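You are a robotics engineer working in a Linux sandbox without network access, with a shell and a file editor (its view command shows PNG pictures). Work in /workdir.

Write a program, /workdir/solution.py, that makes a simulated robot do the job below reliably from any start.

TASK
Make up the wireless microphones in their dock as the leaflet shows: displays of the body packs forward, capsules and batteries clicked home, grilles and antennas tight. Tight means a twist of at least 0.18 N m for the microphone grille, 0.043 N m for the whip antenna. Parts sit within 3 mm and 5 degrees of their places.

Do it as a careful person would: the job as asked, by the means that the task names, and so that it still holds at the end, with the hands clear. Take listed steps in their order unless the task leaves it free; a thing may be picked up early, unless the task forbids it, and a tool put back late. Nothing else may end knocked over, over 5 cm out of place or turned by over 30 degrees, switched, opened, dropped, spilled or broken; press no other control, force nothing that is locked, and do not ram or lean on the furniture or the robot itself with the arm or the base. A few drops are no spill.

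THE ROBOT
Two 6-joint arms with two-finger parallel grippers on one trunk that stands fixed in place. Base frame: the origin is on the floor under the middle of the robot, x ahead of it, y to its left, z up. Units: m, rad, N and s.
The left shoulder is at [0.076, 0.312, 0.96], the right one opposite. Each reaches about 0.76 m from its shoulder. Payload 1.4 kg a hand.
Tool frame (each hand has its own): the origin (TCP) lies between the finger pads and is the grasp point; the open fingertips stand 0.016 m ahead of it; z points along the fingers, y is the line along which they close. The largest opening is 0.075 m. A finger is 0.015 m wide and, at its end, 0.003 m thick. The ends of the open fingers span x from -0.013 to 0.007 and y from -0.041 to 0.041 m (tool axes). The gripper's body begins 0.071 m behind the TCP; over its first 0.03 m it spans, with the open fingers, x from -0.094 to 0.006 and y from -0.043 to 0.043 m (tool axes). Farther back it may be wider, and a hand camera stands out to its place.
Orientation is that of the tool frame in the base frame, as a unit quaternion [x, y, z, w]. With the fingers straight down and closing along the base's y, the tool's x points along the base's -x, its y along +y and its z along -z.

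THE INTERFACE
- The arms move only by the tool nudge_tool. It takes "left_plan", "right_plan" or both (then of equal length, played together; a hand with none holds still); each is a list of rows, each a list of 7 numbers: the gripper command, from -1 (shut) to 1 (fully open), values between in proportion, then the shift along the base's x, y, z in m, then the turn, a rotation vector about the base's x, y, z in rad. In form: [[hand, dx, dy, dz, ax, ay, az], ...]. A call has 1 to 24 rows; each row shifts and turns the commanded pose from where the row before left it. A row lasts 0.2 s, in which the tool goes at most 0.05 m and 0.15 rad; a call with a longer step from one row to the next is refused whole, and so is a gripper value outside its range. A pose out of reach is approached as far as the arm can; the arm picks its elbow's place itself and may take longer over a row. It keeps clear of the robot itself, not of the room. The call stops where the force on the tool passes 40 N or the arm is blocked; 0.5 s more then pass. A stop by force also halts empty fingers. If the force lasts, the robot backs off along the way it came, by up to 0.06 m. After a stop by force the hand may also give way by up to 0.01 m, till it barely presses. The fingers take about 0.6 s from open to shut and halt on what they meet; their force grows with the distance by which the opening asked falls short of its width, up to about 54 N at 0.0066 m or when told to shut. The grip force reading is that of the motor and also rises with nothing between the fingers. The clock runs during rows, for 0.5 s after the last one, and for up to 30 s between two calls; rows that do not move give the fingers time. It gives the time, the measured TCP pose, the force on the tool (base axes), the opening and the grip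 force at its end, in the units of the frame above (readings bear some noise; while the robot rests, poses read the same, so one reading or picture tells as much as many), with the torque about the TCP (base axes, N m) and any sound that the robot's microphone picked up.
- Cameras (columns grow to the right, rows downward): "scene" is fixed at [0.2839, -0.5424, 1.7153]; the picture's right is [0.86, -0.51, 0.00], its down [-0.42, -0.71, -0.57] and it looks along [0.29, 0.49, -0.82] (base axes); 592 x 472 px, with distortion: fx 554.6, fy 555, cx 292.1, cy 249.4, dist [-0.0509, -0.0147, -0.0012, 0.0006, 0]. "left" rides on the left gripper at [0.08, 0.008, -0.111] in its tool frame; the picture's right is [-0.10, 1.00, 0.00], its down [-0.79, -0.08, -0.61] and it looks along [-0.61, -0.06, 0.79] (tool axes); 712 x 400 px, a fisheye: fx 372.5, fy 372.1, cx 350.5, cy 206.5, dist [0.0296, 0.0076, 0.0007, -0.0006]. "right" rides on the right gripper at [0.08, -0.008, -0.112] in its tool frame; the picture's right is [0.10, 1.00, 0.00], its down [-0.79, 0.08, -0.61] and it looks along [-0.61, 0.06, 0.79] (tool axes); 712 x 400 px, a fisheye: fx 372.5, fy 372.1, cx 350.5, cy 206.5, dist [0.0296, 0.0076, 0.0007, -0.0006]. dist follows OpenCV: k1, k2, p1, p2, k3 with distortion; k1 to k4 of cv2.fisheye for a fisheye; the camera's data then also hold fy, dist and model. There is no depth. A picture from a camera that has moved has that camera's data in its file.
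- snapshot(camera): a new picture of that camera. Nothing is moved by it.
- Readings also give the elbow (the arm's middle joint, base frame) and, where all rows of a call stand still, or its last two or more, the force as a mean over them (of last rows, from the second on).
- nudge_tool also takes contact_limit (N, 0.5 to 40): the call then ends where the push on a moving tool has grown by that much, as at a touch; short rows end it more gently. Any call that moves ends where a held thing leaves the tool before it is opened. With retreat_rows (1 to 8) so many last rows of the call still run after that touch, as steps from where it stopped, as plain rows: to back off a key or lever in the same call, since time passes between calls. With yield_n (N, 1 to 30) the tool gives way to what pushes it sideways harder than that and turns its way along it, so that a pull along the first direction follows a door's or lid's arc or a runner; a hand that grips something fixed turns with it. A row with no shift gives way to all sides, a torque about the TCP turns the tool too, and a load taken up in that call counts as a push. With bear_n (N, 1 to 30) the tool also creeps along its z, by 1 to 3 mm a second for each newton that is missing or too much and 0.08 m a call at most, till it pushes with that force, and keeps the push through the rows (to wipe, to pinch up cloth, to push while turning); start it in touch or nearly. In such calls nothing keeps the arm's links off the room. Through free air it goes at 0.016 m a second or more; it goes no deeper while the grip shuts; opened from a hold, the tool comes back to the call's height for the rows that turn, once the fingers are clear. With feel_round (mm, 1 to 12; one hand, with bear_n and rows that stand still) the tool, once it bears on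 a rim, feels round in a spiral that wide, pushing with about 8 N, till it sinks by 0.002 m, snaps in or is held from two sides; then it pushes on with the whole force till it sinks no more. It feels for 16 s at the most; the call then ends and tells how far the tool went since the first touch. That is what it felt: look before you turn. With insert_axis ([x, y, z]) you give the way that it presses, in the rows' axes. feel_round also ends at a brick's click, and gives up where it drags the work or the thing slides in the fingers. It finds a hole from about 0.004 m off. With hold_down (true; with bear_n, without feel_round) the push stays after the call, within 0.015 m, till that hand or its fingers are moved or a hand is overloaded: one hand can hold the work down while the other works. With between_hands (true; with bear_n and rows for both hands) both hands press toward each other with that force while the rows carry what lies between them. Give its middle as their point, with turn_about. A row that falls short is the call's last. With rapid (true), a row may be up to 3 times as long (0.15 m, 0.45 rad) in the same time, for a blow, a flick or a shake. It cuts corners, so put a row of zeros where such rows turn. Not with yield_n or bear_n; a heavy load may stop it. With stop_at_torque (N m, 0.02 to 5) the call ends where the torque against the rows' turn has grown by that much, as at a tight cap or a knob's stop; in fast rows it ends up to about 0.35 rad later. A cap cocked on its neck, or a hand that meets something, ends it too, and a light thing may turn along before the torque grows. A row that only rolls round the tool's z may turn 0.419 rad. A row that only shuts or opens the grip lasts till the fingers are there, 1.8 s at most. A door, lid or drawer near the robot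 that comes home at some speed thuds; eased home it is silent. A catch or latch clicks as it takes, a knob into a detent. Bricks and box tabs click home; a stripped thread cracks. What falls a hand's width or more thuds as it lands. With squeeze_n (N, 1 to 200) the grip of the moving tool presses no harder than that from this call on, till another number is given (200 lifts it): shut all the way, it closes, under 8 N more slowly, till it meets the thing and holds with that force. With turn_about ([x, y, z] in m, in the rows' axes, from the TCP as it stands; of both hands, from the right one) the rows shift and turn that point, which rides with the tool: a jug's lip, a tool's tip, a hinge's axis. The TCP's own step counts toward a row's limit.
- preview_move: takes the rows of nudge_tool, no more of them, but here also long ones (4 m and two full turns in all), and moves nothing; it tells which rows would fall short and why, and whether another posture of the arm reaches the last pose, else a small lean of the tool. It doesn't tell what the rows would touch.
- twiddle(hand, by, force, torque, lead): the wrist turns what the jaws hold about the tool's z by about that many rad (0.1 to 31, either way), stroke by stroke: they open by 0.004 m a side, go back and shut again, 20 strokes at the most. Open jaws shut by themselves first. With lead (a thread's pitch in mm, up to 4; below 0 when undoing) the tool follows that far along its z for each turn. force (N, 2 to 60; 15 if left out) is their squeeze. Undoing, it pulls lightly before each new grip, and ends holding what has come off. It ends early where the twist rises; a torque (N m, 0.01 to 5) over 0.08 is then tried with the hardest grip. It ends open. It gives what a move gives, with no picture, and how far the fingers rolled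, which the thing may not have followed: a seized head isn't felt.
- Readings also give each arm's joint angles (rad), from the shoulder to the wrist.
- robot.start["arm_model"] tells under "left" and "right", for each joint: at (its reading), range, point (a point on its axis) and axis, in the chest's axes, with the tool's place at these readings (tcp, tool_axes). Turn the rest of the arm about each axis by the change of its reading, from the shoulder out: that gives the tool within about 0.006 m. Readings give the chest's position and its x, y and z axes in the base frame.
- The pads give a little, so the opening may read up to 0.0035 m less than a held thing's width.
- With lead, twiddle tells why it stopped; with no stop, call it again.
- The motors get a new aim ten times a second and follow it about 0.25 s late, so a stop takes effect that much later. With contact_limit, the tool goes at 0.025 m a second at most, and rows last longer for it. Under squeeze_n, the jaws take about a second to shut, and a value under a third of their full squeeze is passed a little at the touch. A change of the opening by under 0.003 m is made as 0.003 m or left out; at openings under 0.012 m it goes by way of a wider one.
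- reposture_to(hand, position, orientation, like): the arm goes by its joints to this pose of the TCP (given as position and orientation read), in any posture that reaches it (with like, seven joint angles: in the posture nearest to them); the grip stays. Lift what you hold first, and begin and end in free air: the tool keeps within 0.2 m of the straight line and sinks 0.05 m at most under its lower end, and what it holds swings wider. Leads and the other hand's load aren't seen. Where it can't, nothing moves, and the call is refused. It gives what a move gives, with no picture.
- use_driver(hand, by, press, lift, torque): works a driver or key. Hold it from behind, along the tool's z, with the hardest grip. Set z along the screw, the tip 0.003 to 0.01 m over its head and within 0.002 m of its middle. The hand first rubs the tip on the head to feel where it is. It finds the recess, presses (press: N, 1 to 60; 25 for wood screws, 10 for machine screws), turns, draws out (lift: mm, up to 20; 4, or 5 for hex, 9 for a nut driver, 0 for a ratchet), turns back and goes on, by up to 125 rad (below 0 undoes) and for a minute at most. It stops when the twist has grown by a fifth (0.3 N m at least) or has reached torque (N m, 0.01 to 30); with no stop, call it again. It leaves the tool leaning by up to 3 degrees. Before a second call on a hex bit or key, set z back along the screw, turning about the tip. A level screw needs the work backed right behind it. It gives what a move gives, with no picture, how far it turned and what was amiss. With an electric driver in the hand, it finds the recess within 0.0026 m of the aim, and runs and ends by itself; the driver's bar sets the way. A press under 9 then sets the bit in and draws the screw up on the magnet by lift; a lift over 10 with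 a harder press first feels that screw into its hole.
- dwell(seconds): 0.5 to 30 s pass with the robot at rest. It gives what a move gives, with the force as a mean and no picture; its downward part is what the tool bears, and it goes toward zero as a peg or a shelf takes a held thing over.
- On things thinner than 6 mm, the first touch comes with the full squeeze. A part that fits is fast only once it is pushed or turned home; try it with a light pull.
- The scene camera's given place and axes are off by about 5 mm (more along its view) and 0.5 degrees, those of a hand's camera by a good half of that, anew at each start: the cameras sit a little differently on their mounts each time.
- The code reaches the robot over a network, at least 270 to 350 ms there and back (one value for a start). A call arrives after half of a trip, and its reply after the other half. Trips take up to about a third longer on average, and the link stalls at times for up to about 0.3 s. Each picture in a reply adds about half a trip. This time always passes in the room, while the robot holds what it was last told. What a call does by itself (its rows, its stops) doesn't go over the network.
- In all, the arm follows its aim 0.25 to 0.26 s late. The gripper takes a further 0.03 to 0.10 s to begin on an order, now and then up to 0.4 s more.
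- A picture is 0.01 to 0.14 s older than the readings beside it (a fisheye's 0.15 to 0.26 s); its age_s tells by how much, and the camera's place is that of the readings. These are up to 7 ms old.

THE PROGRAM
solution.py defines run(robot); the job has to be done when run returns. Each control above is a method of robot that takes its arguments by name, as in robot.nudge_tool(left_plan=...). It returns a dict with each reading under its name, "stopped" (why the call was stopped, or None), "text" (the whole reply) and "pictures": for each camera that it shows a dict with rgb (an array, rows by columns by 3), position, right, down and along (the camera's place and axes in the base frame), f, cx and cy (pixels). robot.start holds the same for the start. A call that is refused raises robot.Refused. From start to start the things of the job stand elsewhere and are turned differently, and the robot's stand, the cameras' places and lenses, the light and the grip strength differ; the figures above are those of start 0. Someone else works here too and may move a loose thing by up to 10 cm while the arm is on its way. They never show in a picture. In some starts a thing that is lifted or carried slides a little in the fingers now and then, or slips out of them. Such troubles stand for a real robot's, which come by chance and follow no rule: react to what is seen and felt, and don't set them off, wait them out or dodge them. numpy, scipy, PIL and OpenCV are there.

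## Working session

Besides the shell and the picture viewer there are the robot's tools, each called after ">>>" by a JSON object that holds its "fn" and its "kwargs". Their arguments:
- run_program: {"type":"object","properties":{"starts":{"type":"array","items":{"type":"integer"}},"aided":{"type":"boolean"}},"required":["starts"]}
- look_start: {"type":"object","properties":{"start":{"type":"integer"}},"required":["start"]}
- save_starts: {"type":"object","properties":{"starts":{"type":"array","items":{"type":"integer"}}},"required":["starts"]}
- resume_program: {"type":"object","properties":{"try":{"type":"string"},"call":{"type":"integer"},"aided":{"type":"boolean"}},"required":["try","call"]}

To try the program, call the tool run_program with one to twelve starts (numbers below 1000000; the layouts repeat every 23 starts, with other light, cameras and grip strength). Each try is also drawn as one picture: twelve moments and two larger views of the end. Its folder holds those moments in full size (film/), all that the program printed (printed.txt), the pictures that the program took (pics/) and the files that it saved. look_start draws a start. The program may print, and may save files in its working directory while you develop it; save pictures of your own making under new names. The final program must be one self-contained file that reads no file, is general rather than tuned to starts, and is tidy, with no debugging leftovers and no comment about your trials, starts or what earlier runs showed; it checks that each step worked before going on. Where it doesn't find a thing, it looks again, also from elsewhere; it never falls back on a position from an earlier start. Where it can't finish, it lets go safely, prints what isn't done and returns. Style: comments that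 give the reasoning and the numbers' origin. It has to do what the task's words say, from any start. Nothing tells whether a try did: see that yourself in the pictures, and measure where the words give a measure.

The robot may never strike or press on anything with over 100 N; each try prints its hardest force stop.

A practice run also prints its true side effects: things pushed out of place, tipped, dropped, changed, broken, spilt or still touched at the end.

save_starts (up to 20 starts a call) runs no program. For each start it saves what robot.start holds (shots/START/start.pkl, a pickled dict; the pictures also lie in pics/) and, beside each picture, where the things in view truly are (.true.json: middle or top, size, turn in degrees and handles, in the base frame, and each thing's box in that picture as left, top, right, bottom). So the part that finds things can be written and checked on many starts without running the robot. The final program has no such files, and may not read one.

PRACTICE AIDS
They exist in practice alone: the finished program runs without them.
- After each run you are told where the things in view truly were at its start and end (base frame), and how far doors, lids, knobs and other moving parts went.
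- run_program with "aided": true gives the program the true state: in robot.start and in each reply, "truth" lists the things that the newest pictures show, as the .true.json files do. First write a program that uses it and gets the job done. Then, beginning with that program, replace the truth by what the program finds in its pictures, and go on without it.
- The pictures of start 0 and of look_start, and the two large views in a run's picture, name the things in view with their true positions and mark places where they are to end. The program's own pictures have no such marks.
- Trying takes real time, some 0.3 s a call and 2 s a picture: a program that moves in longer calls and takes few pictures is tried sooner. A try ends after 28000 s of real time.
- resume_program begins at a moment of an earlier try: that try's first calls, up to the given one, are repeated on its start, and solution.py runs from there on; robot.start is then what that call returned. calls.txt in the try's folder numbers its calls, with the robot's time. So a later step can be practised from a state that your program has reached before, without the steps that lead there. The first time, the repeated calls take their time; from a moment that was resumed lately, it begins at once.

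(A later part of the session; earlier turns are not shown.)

View /workdir/view/a.png

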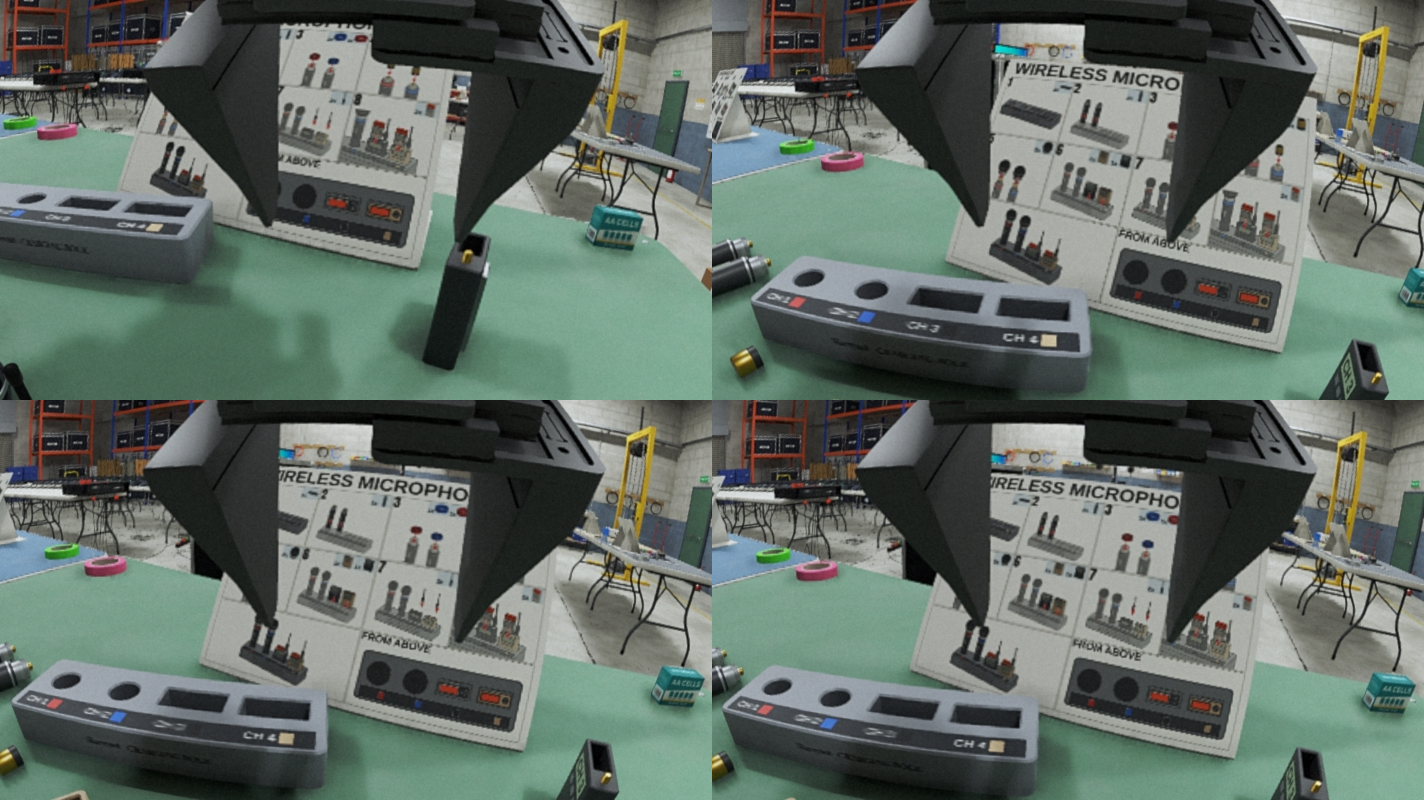

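View /workdir/runs/004_start0/film.png

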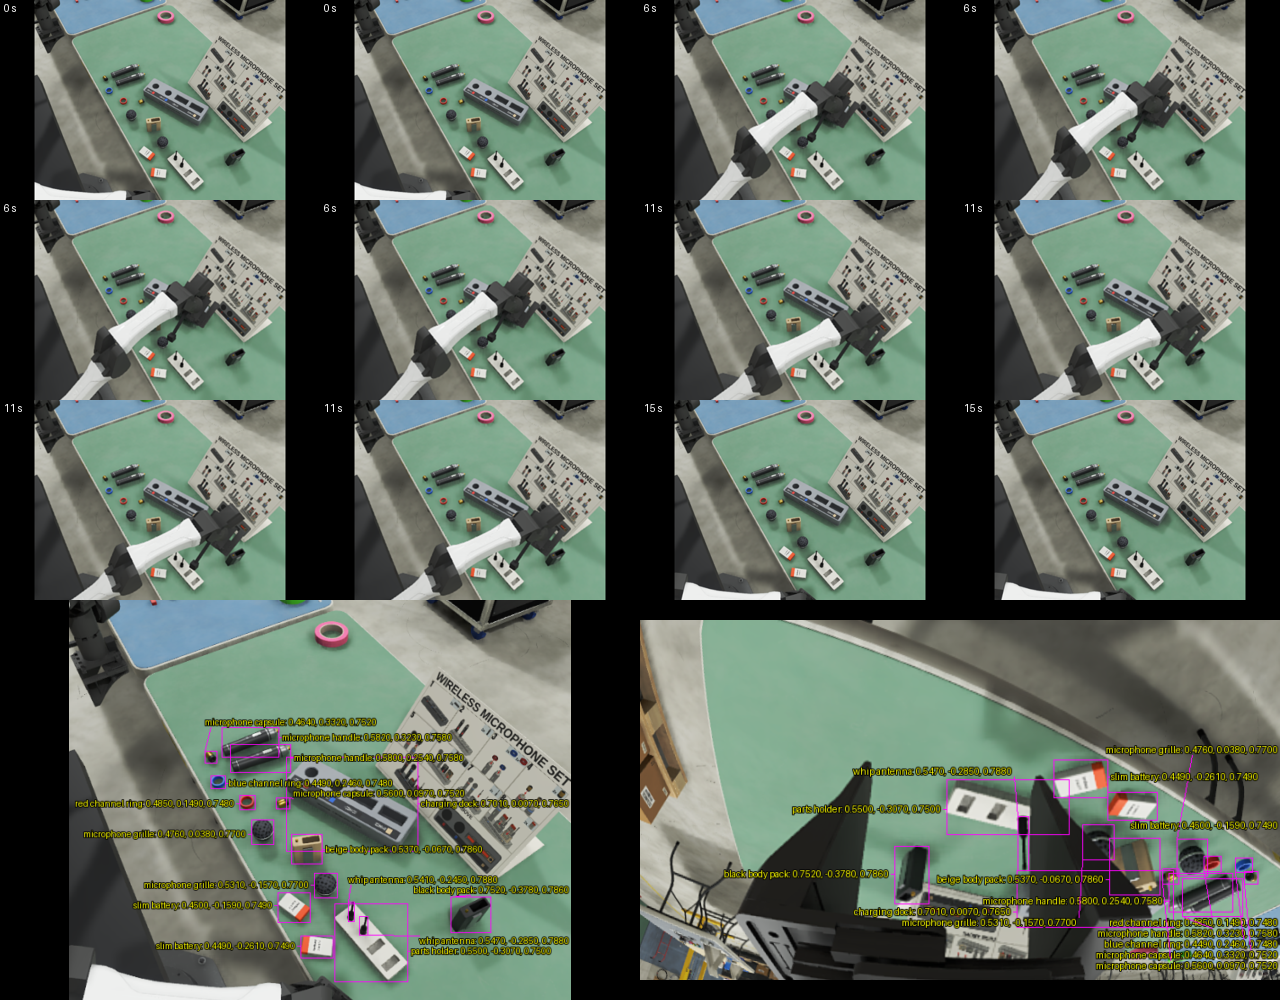

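```bash
cd /workdir && cat > dev/kin.py <<'E'
import numpy as np
from scipy.spatial.transform import Rotation as Rot
DOWN=np.array([[-1,0,0],[0,1,0],[0,0,-1.]])
def Rz(a): c,s=np.cos(a),np.sin(a); return np.array([[c,-s,0],[s,c,0],[0,0,1.]])
def Ry(a): c,s=np.cos(a),np.sin(a); return np.array([[c,0,s],[0,1,0],[-s,0,c]])
def Rx(a): c,s=np.cos(a),np.sin(a); return np.array([[1,0,0],[0,c,-s],[0,s,c]])
BASE={'left':np.array([0.06,0.3,0.96]),'right':np.array([0.06,-0.3,0.96])}
L1,L2,L3=0.264,0.2522,0.0738
OFF=np.array([0.044,0,0.1665])
def ik(h,p,R):
    W=np.asarray(p)-R@OFF-BASE[h]
    hd=np.arctan2(W[1],W[0]); Rl=Rz(-hd)@R; z=Rl[:,2]
    side=np.arcsin(np.clip(z[1],-1,1)); a=np.arctan2(z[0],z[2])%(2*np.pi)
    r=np.hypot(W[0],W[1])-0.02-L3*np.sin(a); zz=W[2]-L3*np.cos(a); d=np.hypot(r,zz)
    c=(d*d-L1*L1-L2*L2)/(2*L1*L2); e=np.arccos(np.clip(c,-1,1))
    q2=np.arctan2(r,zz)-np.arctan2(L2*np.sin(e),L1+L2*np.cos(e)); q4=e+0.2402; q5=a-q2-q4
    M=(Ry(a)@Rx(-side)).T@Rl; roll=np.arctan2(M[1,0],M[0,0])
    s=1 if h=='left' else -1
    return np.array([-s*hd,q2,0,q4,q5,np.pi/2+s*side,-s*roll]),d
def fk(h,q):
    s=1 if h=='left' else -1
    hd=-s*q[0]; a=q[1]+q[3]+q[4]; f=q[1]+q[3]-0.2402
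    r=0.02+L1*np.sin(q[1])+L2*np.sin(f)+L3*np.sin(a); z=L1*np.cos(q[1])+L2*np.cos(f)+L3*np.cos(a)
    R=Rz(hd)@Ry(a)@Rx(-s*(q[5]-np.pi/2))@Rz(-s*q[6])
    return BASE[h]+Rz(hd)@[r,0,z]+R@OFF,R
LO=np.array([-2.58,-1.536,-1,0.035,-1.536,0.035,-2.059]); HI=np.array([3.019,2.059,1,3.054,1.536,3.107,2.059])
def ok(h,p,R,dmax=0.505,m=0.05):
    q,d=ik(h,p,R); return d<dmax and np.all(q>LO+m) and np.all(q<HI-m)
def pose(yaw,tilt,roll=0): return Rz(yaw)@Ry(-tilt)@DOWN@Rz(roll)
E
python3 -c "
import sys; sys.path.insert(0,'dev')
from kin import *
import pickle,json
np.set_printoptions(precision=4,suppress=True)
for s in (0,1,8):
  d=pickle.load(open(f'shots/{s}/start.pkl','rb'))
  for h in ('left','right'):
    R=Rot.from_quat(d[h+'_orientation']).as_matrix()
    q,dd=ik(h,d[h+'_position'],R); print(q-d[h+'_joint angles'],dd, fk(h,d[h+'_joint angles'])[0]-d[h+'_position'])
R=Rot.from_quat([-0.15, 0.978, 0.02, 0.144]).as_matrix()
print(ik('right',[0.4456, -0.3013, 1.0],R))
print(ik('right',np.array([0.70,-0.16,0.93])+np.array([-69.8,-41.1,29.7])/1000,Rot.from_rotvec(np.radians([-1.23,3.89,1.84])).as_matrix()@Rz(.2)@Ry(-.65)@DOWN))
print(ik('right',np.array([0.74,-0.08,0.97])+np.array([-110.9,-120.7,-15.1])/1000,Rot.from_rotvec(np.radians([-1.34,4.61,1.94])).as_matrix()@Rz(.2)@Ry(-.65)@DOWN))
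for z in (0.755,0.80,0.85,0.90,0.95):
  out=[]
  for t in (0,15,30,45,60,75,90):
    rs=[r for r in np.arange(0.1,0.9,0.005) if ok('left',BASE['left']*[1,1,0]+[r,0,z],pose(0,np.radians(t)),0.51)]
    out.append(f'{t}:{min(rs):.2f}-{max(rs):.3f}' if rs else f'{t}:none')
  print(z,out)
"
```

```text
[-0.0001  0.0009  0.     -0.0018  0.0007 -0.0008 -0.0001] 0.3749521721933593 [-0.0003 -0.0001 -0.0002]
[-0.0006  0.      0.     -0.0016  0.0002  0.0002  0.0004] 0.373686679518024 [-0.0002  0.0003 -0.0004]
[ 0.      0.0023  0.     -0.0013  0.001  -0.0004 -0.0019] 0.4107679942065575 [-0.      0.0001  0.0003]
[ 0.0006  0.0007  0.     -0.0009  0.0011  0.0002  0.0006] 0.37176147512558216 [-0.0001 -0.0001 -0.0001]
[-0.0016  0.0002  0.     -0.0001 -0.0001 -0.0007 -0.0015] 0.4307422759726111 [-0.0002 -0.0003  0.    ]
[ 0.0008  0.0011  0.     -0.0005 -0.0003  0.      0.0008] 0.40906705410495786 [-0.0003 -0.      0.0002]
(array([-0.0062,  0.3468,  0.    ,  1.3258,  1.1892,  1.4867, -0.2987]), np.float64(0.4420418635473728))
(array([ 0.1675,  1.0786,  0.    ,  0.324 ,  1.1606,  1.5407, -0.0578]), np.float64(0.5157468212057426))
(array([ 0.1684,  1.0919,  0.    ,  0.3128,  1.1712,  1.5402, -0.0584]), np.float64(0.5158605485482847))
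0.755 ['0:0.10-0.480', '15:0.13-0.545', '30:0.20-0.610', '45:0.26-0.665', '60:0.33-0.710', '75:0.48-0.740', '90:0.60-0.740']
0.8 ['0:0.10-0.475', '15:0.10-0.540', '30:0.17-0.605', '45:0.25-0.665', '60:0.31-0.715', '75:0.44-0.745', '90:0.58-0.755']
0.85 ['0:0.10-0.465', '15:0.10-0.530', '30:0.10-0.595', '45:0.20-0.660', '60:0.30-0.710', '75:0.36-0.750', '90:0.55-0.765']
0.9 ['0:0.10-0.445', '15:0.10-0.515', '30:0.10-0.580', '45:0.12-0.645', '60:0.19-0.705', '75:0.33-0.745', '90:0.49-0.770']
0.95 ['0:0.10-0.405', '15:0.10-0.490', '30:0.10-0.560', '45:0.10-0.630', '60:0.17-0.690', '75:0.27-0.740', '90:0.36-0.765']
```

```bash
cd /workdir && python3 -c "
import sys; sys.path.insert(0,'dev')
from geo import *
import pickle
p=pickle.load(open('shots/0/start.pkl','rb'))['pictures']['scene']
a,b=on_plane(p,[[362,197],[492,335]],0.742)
r=rays(p,[[430,84]])[0]; e=(b-a)/np.linalg.norm(b-a); o=p['position']
t=((a-o)@e)/(r@e); P=o+t*r; print(P,P-a,np.linalg.norm(P-a))
"
cat > dev/x_base.py <<'E'
class Arm:
    def __init__(s,robot,h):
        s.robot,s.h=robot,h; s.read(robot.start); s.cp,s.cR=s.p.copy(),s.R.copy(); s.g=1
    def read(s,r):
        h=s.h; s.r=r; s.p=np.array(r[h+'_position']); s.R=Rot.from_quat(r[h+'_orientation']).as_matrix(); s.F=np.array(r[h+'_contact_force']); s.w=r[h+'_width']; s.q=np.array(r[h+'_joint angles'])
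    def go(s,p,R=None,g=None,v=0.04,pad=0,verbose=True,**kw):
        if g is not None: s.g=g
        if R is None: R=s.cR
        d=np.array(p)-s.cp; w=Rot.from_matrix(R@s.cR.T).as_rotvec()
        n=int(max(1,np.ceil(np.linalg.norm(d)/v),np.ceil(np.linalg.norm(w)/0.14)))
        rows=[[s.g,*(d/n),*(w/n)]]*n+[[s.g,0,0,0,0,0,0]]*pad
        for i in range(0,len(rows),24):
            r=s.robot.nudge_tool(**{s.h+'_plan':rows[i:i+24]},**kw); s.read(r)
            if r['stopped']: break
        s.cp,s.cR=np.array(p,float),R
        if verbose: print(s.h,'to',np.round(p,3),'err',np.round((s.p-s.cp)*1000,1),np.round(np.degrees(Rot.from_matrix(s.R@R.T).as_rotvec()),2),r['stopped'],'t',r['time'],'F',s.F,'w',s.w,'d %.3f'%ik(s.h,p,R)[1])
        return r
    def snap(s):
        r=s.robot.snapshot(camera=s.h); return r['pictures'][s.h]
E
cat > dev/x1.py <<'E'
def run(robot):
    L,R=Arm(robot,'left'),Arm(robot,'right')
    a=np.array([0.636,0.094,0.742]); b=np.array([0.699,-0.345,0.742]); e=(b-a)/np.linalg.norm(b-a)
    n=np.array([-e[1],e[0],0]); up=n*np.sin(0.33)+np.array([0,0,np.cos(0.33)]); nn=-n*np.cos(0.33)+np.array([0,0,np.sin(0.33)])
    L.go([0.25,0.45,1.0])
    for A,us in ((R,(0.37,0.265,0.16)),(L,(0.055,))):
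      for u in us:
        for v in (0.22,0.135,0.06):
            P=a+e*u+up*v+nn*0.06+[0,0,0.0]
            P[2]=max(P[2],0.84)
            d=P-BASE[A.h]; yaw=np.arctan2(d[1],d[0])*0.5+0.07
            t=0.7 if v>0.1 else 0.45
            while not ok(A.h,P,pose(yaw,t),0.51) and t<1.2: t+=0.05
            A.go(P,pose(yaw,t),pad=1); A.snap()
        A.go(A.cp+[-0.03,0,0.12])
      A.go([0.25,0.45*np.sign(BASE[A.h][1]),1.0],DOWN)
E
cat dev/kin.py dev/geo.py dev/x_base.py dev/x1.py > solution.py
```

```text
[0.97455374 0.08948023 1.00085269] [0.13717378 0.00672194 0.25885269] 0.2930299401711131
```

>>> {"fn": "run_program", "kwargs": {"starts": [15]}}

```text
start 15: the program ran to its end; ended at 47 s after 31 calls; force stops 0; side effects: none; picture: runs/005_start15/film.png
truly, at the start (base frame, m): charging dock middle [0.436, -0.158, 0.765], turned -146.0 degrees; microphone handle middle [0.255, 0.036, 0.758], turned -78.0 degrees; red channel ring middle [0.468, 0.209, 0.748], turned 139.0 degrees; microphone handle middle [0.273, 0.153, 0.758], turned -68.0 degrees; blue channel ring middle [0.207, -0.271, 0.748], turned 158.0 degrees; black body pack middle [0.215, -0.157, 0.786], turned 22.0 degrees; beige body pack middle [0.522, -0.498, 0.786], turned -92.0 degrees; microphone capsule middle [0.202, -0.064, 0.752], turned 176.0 degrees; microphone grille middle [0.201, -0.425, 0.77], turned 84.0 degrees; microphone capsule middle [0.467, 0.017, 0.752], turned 92.0 degrees; microphone grille middle [0.208, -0.553, 0.77], turned 128.0 degrees; whip antenna middle [0.295, -0.349, 0.788], turned -64.0 degrees; slim battery middle [0.49, -0.349, 0.749], turned -61.0 degrees; whip antenna middle [0.313, -0.385, 0.788], turned -64.0 degrees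; slim battery middle [0.294, -0.544, 0.749], turned -57.0 degrees; parts holder middle [0.322, -0.405, 0.75], turned -64.0 degrees
truly, at the end (base frame, m): charging dock middle [0.436, -0.158, 0.765], turned -146.0 degrees; microphone handle middle [0.255, 0.036, 0.758], turned -78.0 degrees; red channel ring middle [0.468, 0.209, 0.748], turned 139.0 degrees; microphone handle middle [0.273, 0.153, 0.758], turned -68.0 degrees; blue channel ring middle [0.207, -0.271, 0.748], turned 158.0 degrees; black body pack middle [0.215, -0.157, 0.786], turned 22.0 degrees; beige body pack middle [0.522, -0.498, 0.786], turned -92.0 degrees; microphone capsule middle [0.202, -0.064, 0.752], turned 176.0 degrees; microphone grille middle [0.201, -0.425, 0.77], turned 84.0 degrees; microphone capsule middle [0.467, 0.017, 0.752], turned 92.0 degrees; microphone grille middle [0.208, -0.553, 0.77], turned 128.0 degrees; whip antenna middle [0.295, -0.349, 0.788], turned -64.0 degrees; slim battery middle [0.49, -0.349, 0.749], turned -61.0 degrees; whip antenna middle [0.313, -0.385, 0.788], turned -64.0 degrees; slim battery middle [0.294, -0.544, 0.749], turned -57.0 degrees; parts holder middle [0.322, -0.405, 0.75], turned -64.0 degrees
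left to [0.25 0.45 1.  ] err [-1.6 -1.5  1.2] [ 0.46 -0.    0.46] None t 2.9 F [-2.2 -2.7 -3.5] w 0.0749 d 0.380
right to [ 0.703 -0.27   0.97 ] err [-0.4  1.7  4.8] [ 0.1  -0.69 -0.21] None t 6.0 F [-8.5  0.6 -2. ] w 0.0749 d 0.502
right to [ 0.676 -0.274  0.889] err [ 3.5  3.1 10.9] [ 0.45 -1.24  0.05] None t 8.2 F [-1.5  0.8  0.4] w 0.0749 d 0.496
right to [ 0.652 -0.278  0.84 ] err [0.5 2.2 5.8] [ 0.5  -0.54 -0.01] None t 10.2 F [-9.1 -0.2 -0.3] w 0.0749 d 0.508
right to [ 0.622 -0.278  0.96 ] err [ -0.    2.8 -10.4] [ 0.28 -0.08  0.3 ] None t 12.4 F [-3.1 -0.9 -1. ] w 0.0749 d 0.520
right to [ 0.688 -0.166  0.97 ] err [ 1.5  0.3 -7.9] [ 0.2  -0.11  0.14] None t 14.2 F [1.  0.  0.6] w 0.0749 d 0.500
right to [ 0.661 -0.17   0.889] err [ 2.6 -1.2 -5.6] [ 0.04 -0.4  -0.09] None t 16.5 F [-6.1 -1.3 -1.4] w 0.0749 d 0.494
right to [ 0.637 -0.174  0.84 ] err [ 5.9 -1.9 -1.7] [-0.1  -1.02 -0.17] None t 18.5 F [-1.1  1.1 -1.1] w 0.0749 d 0.506
right to [ 0.607 -0.174  0.96 ] err [ 1.7 -1.3 -8.5] [-0.02 -0.32  0.22] None t 20.7 F [-3.9 -1.2 -1.8] w 0.0749 d 0.519
right to [ 0.673 -0.062  0.97 ] err [ 2.2  0.2 -5.5] [ 0.18 -0.28 -0.06] None t 22.5 F [6.6 3.5 1.8] w 0.0749 d 0.504
right to [ 0.646 -0.066  0.889] err [ 3.4 -2.2  1. ] [ 0.02 -1.06 -0.49] None t 24.7 F [ 1.5 -0.1  1.3] w 0.0749 d 0.499
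right to [ 0.622 -0.07   0.84 ] err [ 2.1 -2.8 -5.3] [-0.1  -0.61 -0.18] None t 26.7 F [ 2.5  0.4 -0.3] w 0.0749 d 0.499
right to [ 0.592 -0.07   0.96 ] err [  3.6   1.4 -12.3] [ 0.15 -0.24  0.04] None t 28.9 F [-9.1 -3.4 -2.9] w 0.0749 d 0.512
right to [ 0.25 -0.45  1.  ] err [  3.    2.1 -10.2] [0.11 0.23 0.  ] None t 32.4 F [ 1.5 -1.3 -0.1] w 0.0749 d 0.381
left to [0.658 0.042 0.97 ] err [ 1.  -0.1  7.1] [-0.39 -0.21 -0.13] None t 36.4 F [-3.6  1.5 -0.3] w 0.0749 d 0.504
left to [0.631 0.038 0.889] err [3.4 3.2 8.9] [ 0.02 -1.17  0.24] None t 38.7 F [-8.3  3.7 -0.8] w 0.0749 d 0.501
left to [0.607 0.034 0.84 ] err [1.8 2.4 3.6] [ 0.27 -0.55  0.16] None t 40.7 F [-4.3  3.6  0. ] w 0.0749 d 0.504
left to [0.577 0.034 0.96 ] err [1.4 0.6 9.4] [-0.75 -1.45 -0.26] None t 42.9 F [-3.1  1.3  0.6] w 0.0749 d 0.518
left to [0.25 0.45 1.  ] err [ 1.3 -1.4 -0.5] [ 0.   -0.34  0.23] None t 46.6 F [-1.  -0.9 -1.6] w 0.0749 d 0.381
```

```bash
cd /workdir && cat > dev/sheet.py <<'E'
import sys,glob
from PIL import Image, ImageDraw
# usage: sheet.py run cols scale crop(x0,y0,x1,y1|-) idx...
run,cols,sc,crop=sys.argv[1],int(sys.argv[2]),float(sys.argv[3]),sys.argv[4]
d=sorted(glob.glob(f'runs/{run}*'))[-1]
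fs=[f for f in sorted(glob.glob(d+'/pics/*.png')) if not f.split('/')[-1].startswith('000_')]
if len(sys.argv)>5: fs=[fs[int(i)] for i in sys.argv[5:]]
ims=[]
for f in fs:
    im=Image.open(f).convert('RGB')
    if 'scene' not in f:
        im=im.rotate(180)
        if crop!='-': im=im.crop(tuple(map(int,crop.split(','))))
    im=im.resize((int(im.width*sc),int(im.height*sc)),Image.LANCZOS)
    ImageDraw.Draw(im).text((3,3),f.split('/')[-1],fill=(255,255,0)); ims.append(im)
w=max(i.width for i in ims); h=max(i.height for i in ims)
W=Image.new('RGB',(w*cols,h*((len(ims)+cols-1)//cols)))
for i,im in enumerate(ims): W.paste(im,((i%cols)*w,(i//cols)*h))
W.save('view/a.png'); print(len(fs),W.size)
E
python3 dev/sheet.py 005 4 1.0 130,20,610,400
```

```text
12 (1920, 1140)
```

View /workdir/view/a.png

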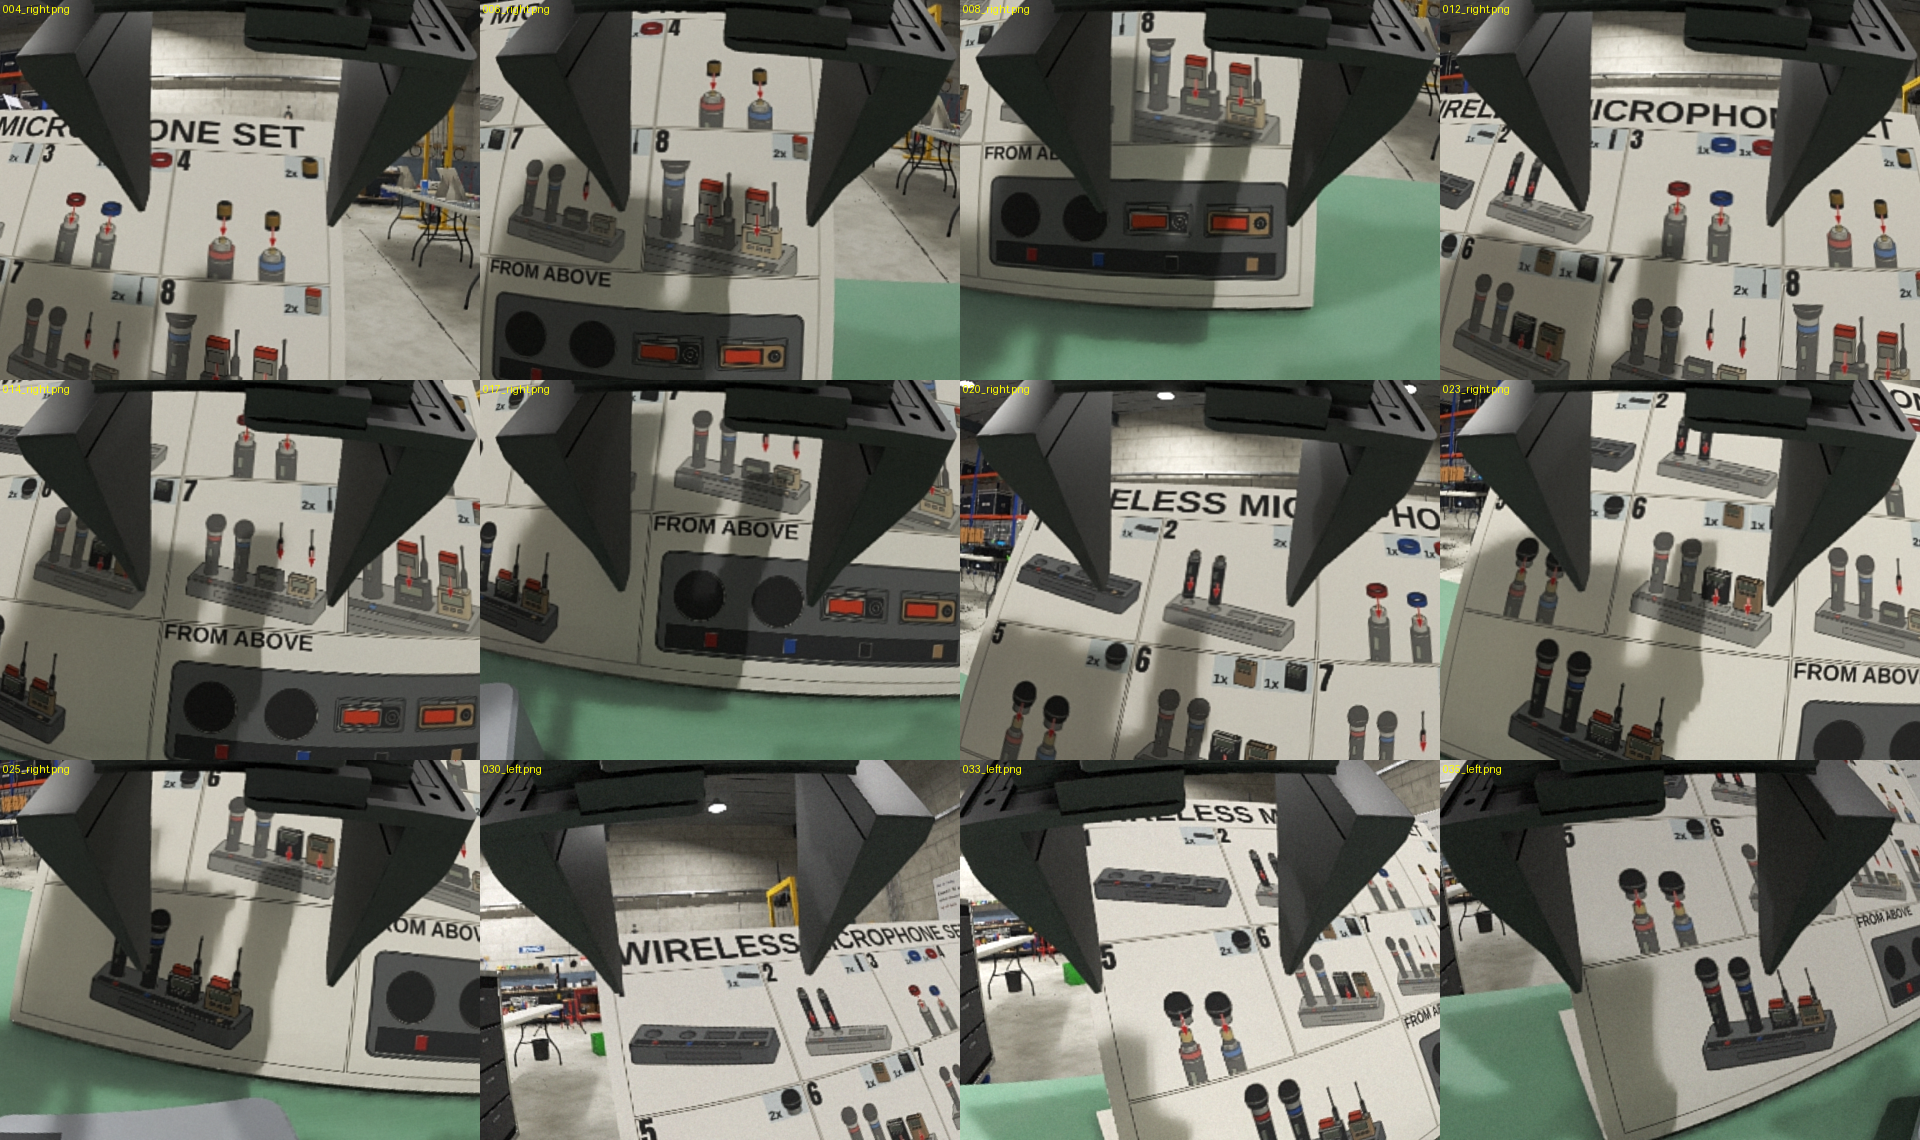

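```bash
cd /workdir
cat > dev/x1.py <<'E'
def run(robot):
    L,R=Arm(robot,'left'),Arm(robot,'right')
    def look(A,P,yaw,t,dist,ang=0.42,lift=0.0):
        Rm=pose(yaw,t); cam=np.array([0.08,0.008 if A.h=='left' else -0.008,-0.111])
        p=np.array(P)-Rm@(cam+dist*np.array([-np.sin(ang),0,np.cos(ang)]))
        if not ok(A.h,p,Rm,0.514): print('no',P,yaw,t,ik(A.h,p,Rm)); return
        if lift: A.go([*A.cp[:2],max(A.cp[2],lift)]); A.go([*p[:2],max(p[2],lift)],Rm)
        A.go(p,Rm,pad=2); A.snap()
    # handles: top, bottom, from above
    look(L,[0.33,0.05,0.758],-0.4,-0.15,0.20,lift=0.9)
    look(L,[0.27,0.153,0.758],-0.4,-0.15,0.23,lift=0.9)
    look(L,[0.335,0.053,0.758],-1.9,0.2,0.17,lift=0.9)
    look(L,[0.467,0.017,0.752],-0.6,0.0,0.17,lift=0.9)
    look(L,[0.467,0.017,0.752],-0.1,0.35,0.17,lift=0.9)
    look(L,[0.468,0.209,0.748],-0.2,-0.1,0.17,lift=0.9)
    look(L,[0.468,0.209,0.748],-0.2,0.5,0.17,lift=0.9)
    look(L,[0.202,-0.064,0.752],-1.4,0.25,0.19,lift=0.9)
    L.go([*L.cp[:2],1.0]); L.go([0.25,0.45,1.0],DOWN)
    c=np.array([0.436,-0.158,0.788]); e=np.array([np.cos(np.radians(-146)),np.sin(np.radians(-146)),0])
    look(R,c-e*0.11,0.4,-0.1,0.18,ang=0.25,lift=0.93)
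    look(R,c-e*0.04,0.4,-0.2,0.18,ang=0.25,lift=0.93)
    look(R,c+e*0.07,0.4,-0.25,0.2,ang=0.25,lift=0.93)
    look(R,c,0.9,-0.1,0.28,ang=0.35,lift=0.93)
    look(R,[0.522,-0.498,0.82],-0.4,0.0,0.18,ang=0.3,lift=0.93)
    look(R,[0.522,-0.498,0.79],-0.4,0.7,0.21,ang=0.3,lift=0.93)
    look(R,[0.49,-0.349,0.75],-0.1,0.0,0.18,lift=0.93)
    look(R,[0.30,-0.37,0.78],-0.3,0.3,0.22,lift=0.95)
    look(R,[0.208,-0.553,0.77],-1.1,0.45,0.18,lift=0.95)
    look(R,[0.215,-0.157,0.82],0.8,-0.1,0.18,ang=0.3,lift=0.95)
    R.go([*R.cp[:2],1.0])
E
cat dev/kin.py dev/geo.py dev/x_base.py dev/x1.py > solution.py
```

```text
(no output)
```

>>> {"fn": "run_program", "kwargs": {"starts": [15]}}

```text
start 15: the program ran to its end; ended at 84 s after 55 calls; force stops 0; side effects: none; picture: runs/006_start15/film.png
truly, at the start (base frame, m): charging dock middle [0.436, -0.158, 0.765], turned -146.0 degrees; microphone handle middle [0.255, 0.036, 0.758], turned -78.0 degrees; red channel ring middle [0.468, 0.209, 0.748], turned 139.0 degrees; microphone handle middle [0.273, 0.153, 0.758], turned -68.0 degrees; blue channel ring middle [0.207, -0.271, 0.748], turned 158.0 degrees; black body pack middle [0.215, -0.157, 0.786], turned 22.0 degrees; beige body pack middle [0.522, -0.498, 0.786], turned -92.0 degrees; microphone capsule middle [0.202, -0.064, 0.752], turned 176.0 degrees; microphone grille middle [0.201, -0.425, 0.77], turned 84.0 degrees; microphone capsule middle [0.467, 0.017, 0.752], turned 92.0 degrees; microphone grille middle [0.208, -0.553, 0.77], turned 128.0 degrees; whip antenna middle [0.295, -0.349, 0.788], turned -64.0 degrees; slim battery middle [0.49, -0.349, 0.749], turned -61.0 degrees; whip antenna middle [0.313, -0.385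, 0.788], turned -64.0 degrees; slim battery middle [0.294, -0.544, 0.749], turned -57.0 degrees; parts holder middle [0.322, -0.405, 0.75], turned -64.0 degrees
truly, at the end (base frame, m): charging dock middle [0.436, -0.158, 0.765], turned -146.0 degrees; microphone handle middle [0.255, 0.036, 0.758], turned -78.0 degrees; red channel ring middle [0.468, 0.209, 0.748], turned 139.0 degrees; microphone handle middle [0.273, 0.153, 0.758], turned -68.0 degrees; blue channel ring middle [0.207, -0.271, 0.748], turned 158.0 degrees; black body pack middle [0.215, -0.157, 0.786], turned 22.0 degrees; beige body pack middle [0.522, -0.498, 0.786], turned -92.0 degrees; microphone capsule middle [0.202, -0.064, 0.752], turned 176.0 degrees; microphone grille middle [0.201, -0.425, 0.77], turned 84.0 degrees; microphone capsule middle [0.467, 0.017, 0.752], turned 92.0 degrees; microphone grille middle [0.208, -0.553, 0.77], turned 128.0 degrees; whip antenna middle [0.295, -0.349, 0.788], turned -64.0 degrees; slim battery middle [0.49, -0.349, 0.749], turned -61.0 degrees; whip antenna middle [0.313, -0.385, 0.788], turned -64.0 degrees; slim battery middle [0.294, -0.544, 0.749], turned -57.0 degrees; parts holder middle [0.322, -0.405, 0.75], turned -64.0 degrees
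None t 48.6 F [-4.2 -1.3 -1.4] w 0.0749 d 0.504
right to [ 0.421 -0.17   0.861] err [-30.3 -33.1  25.8] [ 1.49 -5.17 -7.43] None t 50.3 F [1.2 0.7 2. ] w 0.0749 d 0.481
no [ 0.436 -0.158  0.788] 0.9 -0.1 (array([ 0.44437359,  0.78531189,  0.        ,  0.91064565,  1.53549158,
        1.61473966, -0.45365046]), np.float64(0.48748223097877347))
no [0.522, -0.498, 0.82] -0.4 0.0 (array([-0.39033724,  1.28728139,  0.        ,  0.2402    ,  1.61411127,
        1.57079633,  0.00966276]), np.float64(0.5764824013288736))
right to [ 0.421 -0.17   0.93 ] err [-33.8 -34.1  13.4] [ 0.82 -3.55 -7.4 ] None t 52.1 F [-3.8 -0.9 -3.9] w 0.0749 d 0.504
right to [ 0.485 -0.473  0.93 ] err [-30.5 -34.   23.4] [ 2.5  -6.14 -4.46] None t 54.8 F [ 0.1 -1.7  1.5] w 0.0749 d 0.366
right to [ 0.485 -0.473  0.87 ] err [-29.1 -35.1  27.3] [ 2.29 -6.62 -4.51] None t 56.5 F [0.  0.3 2.2] w 0.0749 d 0.340
right to [ 0.485 -0.473  0.93 ] err [-30.5 -35.1  13.7] [ 2.92 -5.53 -4.62] None t 58.3 F [ 0.   0.2 -0.8] w 0.0749 d 0.366
right to [ 0.497 -0.342  0.93 ] err [-32.6 -34.   23.3] [ 0.42 -5.42 -7.02] None t 60.4 F [-7.6  1.7 -2.5] w 0.0749 d 0.509
right to [ 0.497 -0.342  0.803] err [-31.  -33.4  24.5] [ 0.44 -4.96 -6.79] None t 62.5 F [-2.3 -1.   0.8] w 0.0749 d 0.471
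right to [ 0.497 -0.342  0.95 ] err [-31.  -33.3  23.7] [ 0.3  -5.41 -6.91] None t 64.7 F [-8.4  2.1 -2.6] w 0.0749 d 0.517
right to [ 0.268 -0.352  0.95 ] err [-30.1 -38.   22.8] [ 1.14 -5.32 -6.47] None t 66.8 F [ 2.3 -0.8  2.7] w 0.0749 d 0.285
right to [ 0.268 -0.352  0.863] err [-29.9 -37.7  48.9] [ 0.95 -5.64 -6.25] None t 68.3 F [-0.2  0.2  1. ] w 0.0749 d 0.220
right to [ 0.268 -0.352  0.95 ] err [-33.  -34.6  42.8] [ 1.45 -4.89 -6.54] None t 70.2 F [-0.6  0.8 -2.6] w 0.0749 d 0.285
right to [ 0.207 -0.534  0.95 ] err [-33.4 -30.5  47.4] [-1.97 -5.48 -5.26] None t 72.3 F [-0.5  4.1 -2.2] w 0.0749 d 0.296
right to [ 0.207 -0.534  0.821] err [-32.9 -35.6  51.7] [-2.75 -5.85 -5.29] None t 74.4 F [-0.2 -0.4  2.2] w 0.0749 d 0.215
right to [ 0.207 -0.534  0.95 ] err [-32.6 -31.   42.1] [-1.74 -5.43 -5.58] None t 76.6 F [-0.8  2.6 -3.6] w 0.0749 d 0.296
right to [ 0.232 -0.128  0.95 ] err [-30.8 -36.6  45.5] [ 3.5  -3.15 -7.43] None t 80.3 F [-2.1 -3.6 -2.6] w 0.0749 d 0.368
right to [ 0.232 -0.128  0.878] err [-29.9 -34.   49.4] [ 3.75 -3.42 -7.21] None t 82.0 F [ 0.7 -0.3  1.3] w 0.0749 d 0.329
right to [ 0.232 -0.128  1.   ] err [-30.2 -33.1  27.7] [ 3.33 -2.97 -6.85] None t 84.2 F [-1.7 -2.2 -3.9] w 0.0749 d 0.400
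```

```bash
cd /workdir && head -42 runs/006_start15/printed.txt | cut -c1-170 | tail -22; python3 dev/sheet.py 006 5 1.1 190,130,530,400
```

```text
left to [0.455 0.204 0.9  ] err [ -4.3 -15.   -6.7] [-0.7  -1.45  0.18] None t 37.3 F [-0.4  1.1 -3.4] w 0.0749 d 0.354
left to [ 0.192 -0.053  0.9  ] err [ -0.6 -14.8   1.8] [-2.96 -0.39  0.87] None t 40.1 F [-2.3  5.7 -1.1] w 0.0749 d 0.386
left to [ 0.192 -0.053  0.813] err [ -0.5 -17.3  70.4] [-3.03 -0.49  0.72] None t 41.2 F [0.1 0.5 2.1] w 0.0749 d 0.353
left to [ 0.192 -0.053  1.   ] err [ -0.9 -12.3  67.8] [-2.63 -0.39  0.62] None t 43.6 F [-2.1  8.3 -6.8] w 0.0749 d 0.443
left to [0.25 0.45 1.  ] err [ -25.6 -258.8   62.7] [ -5.49  -9.   -37.38] None t 45.9 F [ 1.9 -1.2  1.6] w 0.0749 d 0.381
no [ 0.52719413 -0.09648878  0.788     ] 0.4 -0.1 (array([0.42209018, 1.36949881, 0.        , 0.2402    , 1.63186961,
       1.56859117, 0.02197986]), np.float64(0.611449276835903))
no [ 0.4691615  -0.13563228  0.788     ] 0.4 -0.2 (array([4.00102223e-01, 1.37676602e+00, 0.00000000e+00, 2.40200000e-01,
       1.72462663e+00, 1.57077602e+00, 1.00185730e-04]), np.float64(0.5697823640859503))
right to [ 0.319 -0.284  1.004] err [ 0.1 -0.1  0. ] [ 0.    0.   -0.11] None t 47.0 F [-0.4  0.1  0.1] w 0.0749 d 0.401
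right to [ 0.421 -0.17   0.93 ] err [-32.6 -33.9  24.4] [ 1.34 -4.97 -7.42] None t 48.6 F [-4.2 -1.3 -1.4] w 0.0749 d 0.504
right to [ 0.421 -0.17   0.861] err [-30.3 -33.1  25.8] [ 1.49 -5.17 -7.43] None t 50.3 F [1.2 0.7 2. ] w 0.0749 d 0.481
no [ 0.436 -0.158  0.788] 0.9 -0.1 (array([ 0.44437359,  0.78531189,  0.        ,  0.91064565,  1.53549158,
        1.61473966, -0.45365046]), np.float64(0.48748223097877347))
no [0.522, -0.498, 0.82] -0.4 0.0 (array([-0.39033724,  1.28728139,  0.        ,  0.2402    ,  1.61411127,
        1.57079633,  0.00966276]), np.float64(0.5764824013288736))
right to [ 0.421 -0.17   0.93 ] err [-33.8 -34.1  13.4] [ 0.82 -3.55 -7.4 ] None t 52.1 F [-3.8 -0.9 -3.9] w 0.0749 d 0.504
right to [ 0.485 -0.473  0.93 ] err [-30.5 -34.   23.4] [ 2.5  -6.14 -4.46] None t 54.8 F [ 0.1 -1.7  1.5] w 0.0749 d 0.366
right to [ 0.485 -0.473  0.87 ] err [-29.1 -35.1  27.3] [ 2.29 -6.62 -4.51] None t 56.5 F [0.  0.3 2.2] w 0.0749 d 0.340
right to [ 0.485 -0.473  0.93 ] err [-30.5 -35.1  13.7] [ 2.92 -5.53 -4.62] None t 58.3 F [ 0.   0.2 -0.8] w 0.0749 d 0.366
right to [ 0.497 -0.342  0.93 ] err [-32.6 -34.   23.3] [ 0.42 -5.42 -7.02] None t 60.4 F [-7.6  1.7 -2.5] w 0.0749 d 0.509
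right to [ 0.497 -0.342  0.803] err [-31.  -33.4  24.5] [ 0.44 -4.96 -6.79] None t 62.5 F [-2.3 -1.   0.8] w 0.0749 d 0.471
13 (1870, 891)
```

View /workdir/view/a.png

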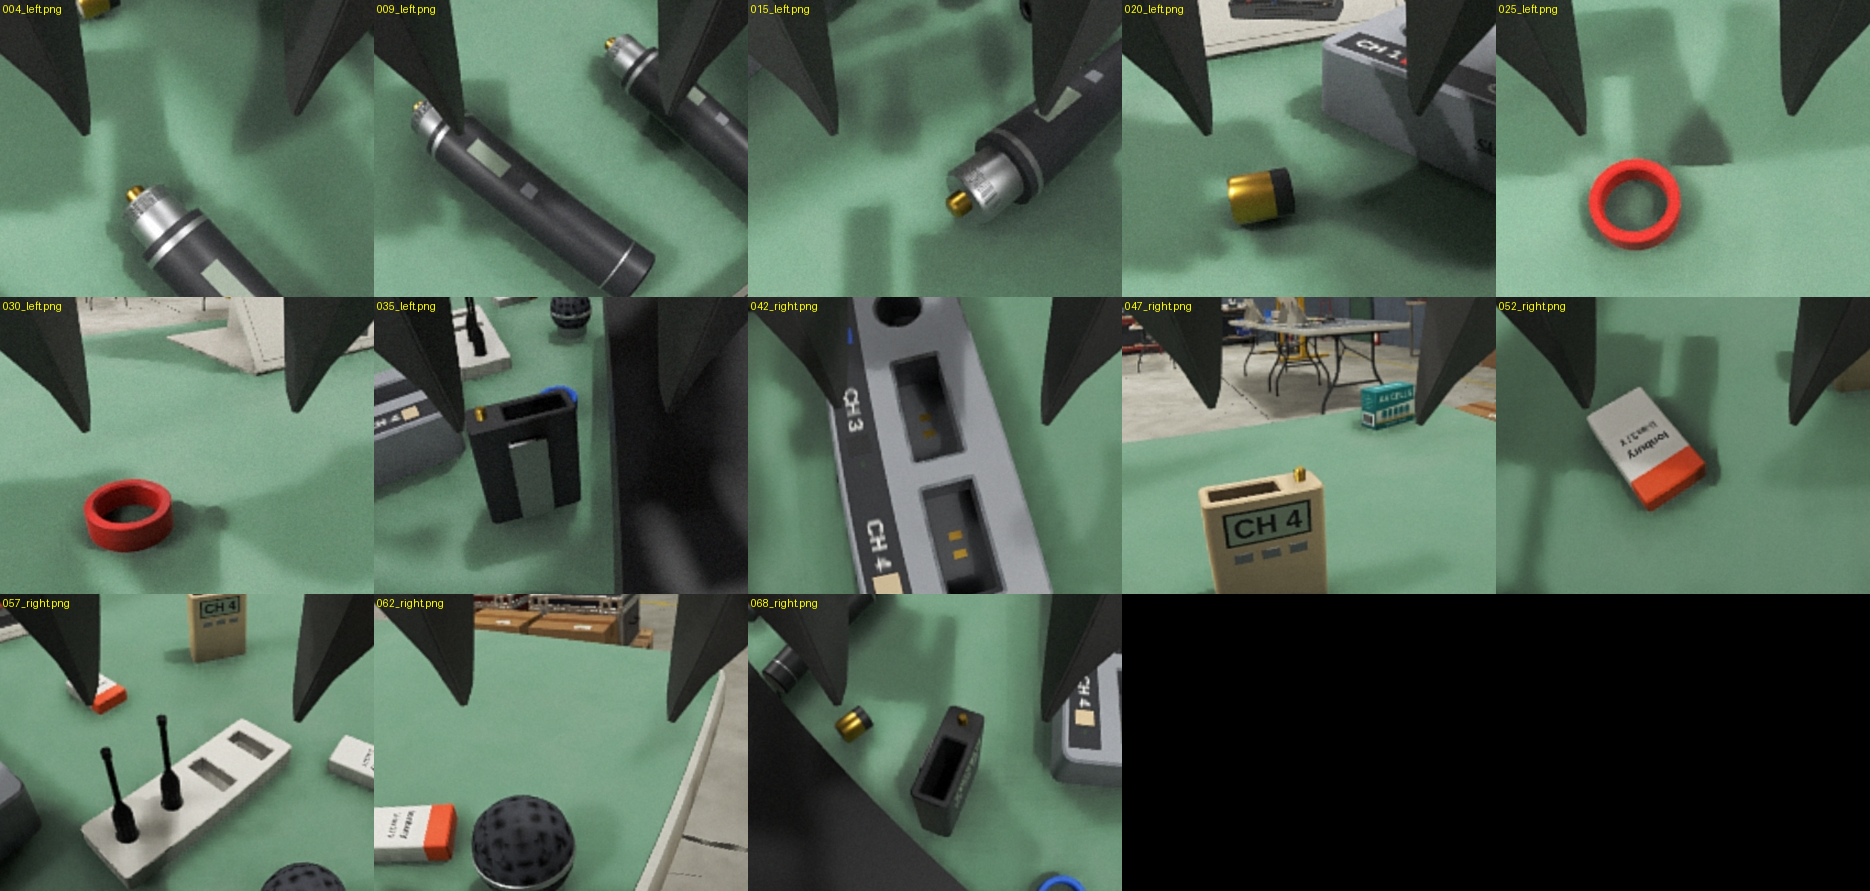

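```bash
cd /workdir && cat > dev/x1.py <<'E'
import pickle
def run(robot):
    rng=np.random.default_rng(1); log=[]
    print([k for k in robot.start])
    for h in ('right','left'):
        A=Arm(robot,h); sg=1 if h=='left' else -1
        for i in range(26):
            while True:
                t=rng.uniform(-0.1,1.1); p=np.array([rng.uniform(0.33,0.62),sg*rng.uniform(-0.08,0.35),rng.uniform(0.93,1.02)])
                yaw=np.arctan2(p[1]-0.3*sg,p[0]-0.06)-sg*rng.uniform(-0.3,0.7); Rm=pose(yaw,t*(p[0]-0.2)/0.4,rng.uniform(-0.4,0.4))
                if all(ok(h,A.cp+(p-A.cp)*u,Rot.from_rotvec(Rot.from_matrix(Rm@A.cR.T).as_rotvec()*u).as_matrix()@A.cR,0.51) for u in np.linspace(0.1,1,8)): break
            r=A.go(p,Rm,pad=2,verbose=False); s=robot.snapshot(camera=h)
            if i==0: print(s.keys(), s['pictures'][h].keys(), str(s.get('truth'))[:300])
            log.append(dict(h=h,cp=p,cR=Rm,r={k:v for k,v in r.items() if k not in('text',)},s=s))
            if i%5==4:
                for k in range(6):
                    r=A.go(A.cp+rng.normal(0,0.004,3),verbose=False)
                    log.append(dict(h=h,cp=A.cp,cR=Rm,r={k:v for k,v in r.items() if k not in('text',)}))
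        A.go([0.27,0.45*sg,1.0],DOWN)
    pickle.dump(log,open('log.pkl','wb'))
E
cat dev/kin.py dev/geo.py dev/x_base.py dev/x1.py > solution.py
```

```text
(no output)
```

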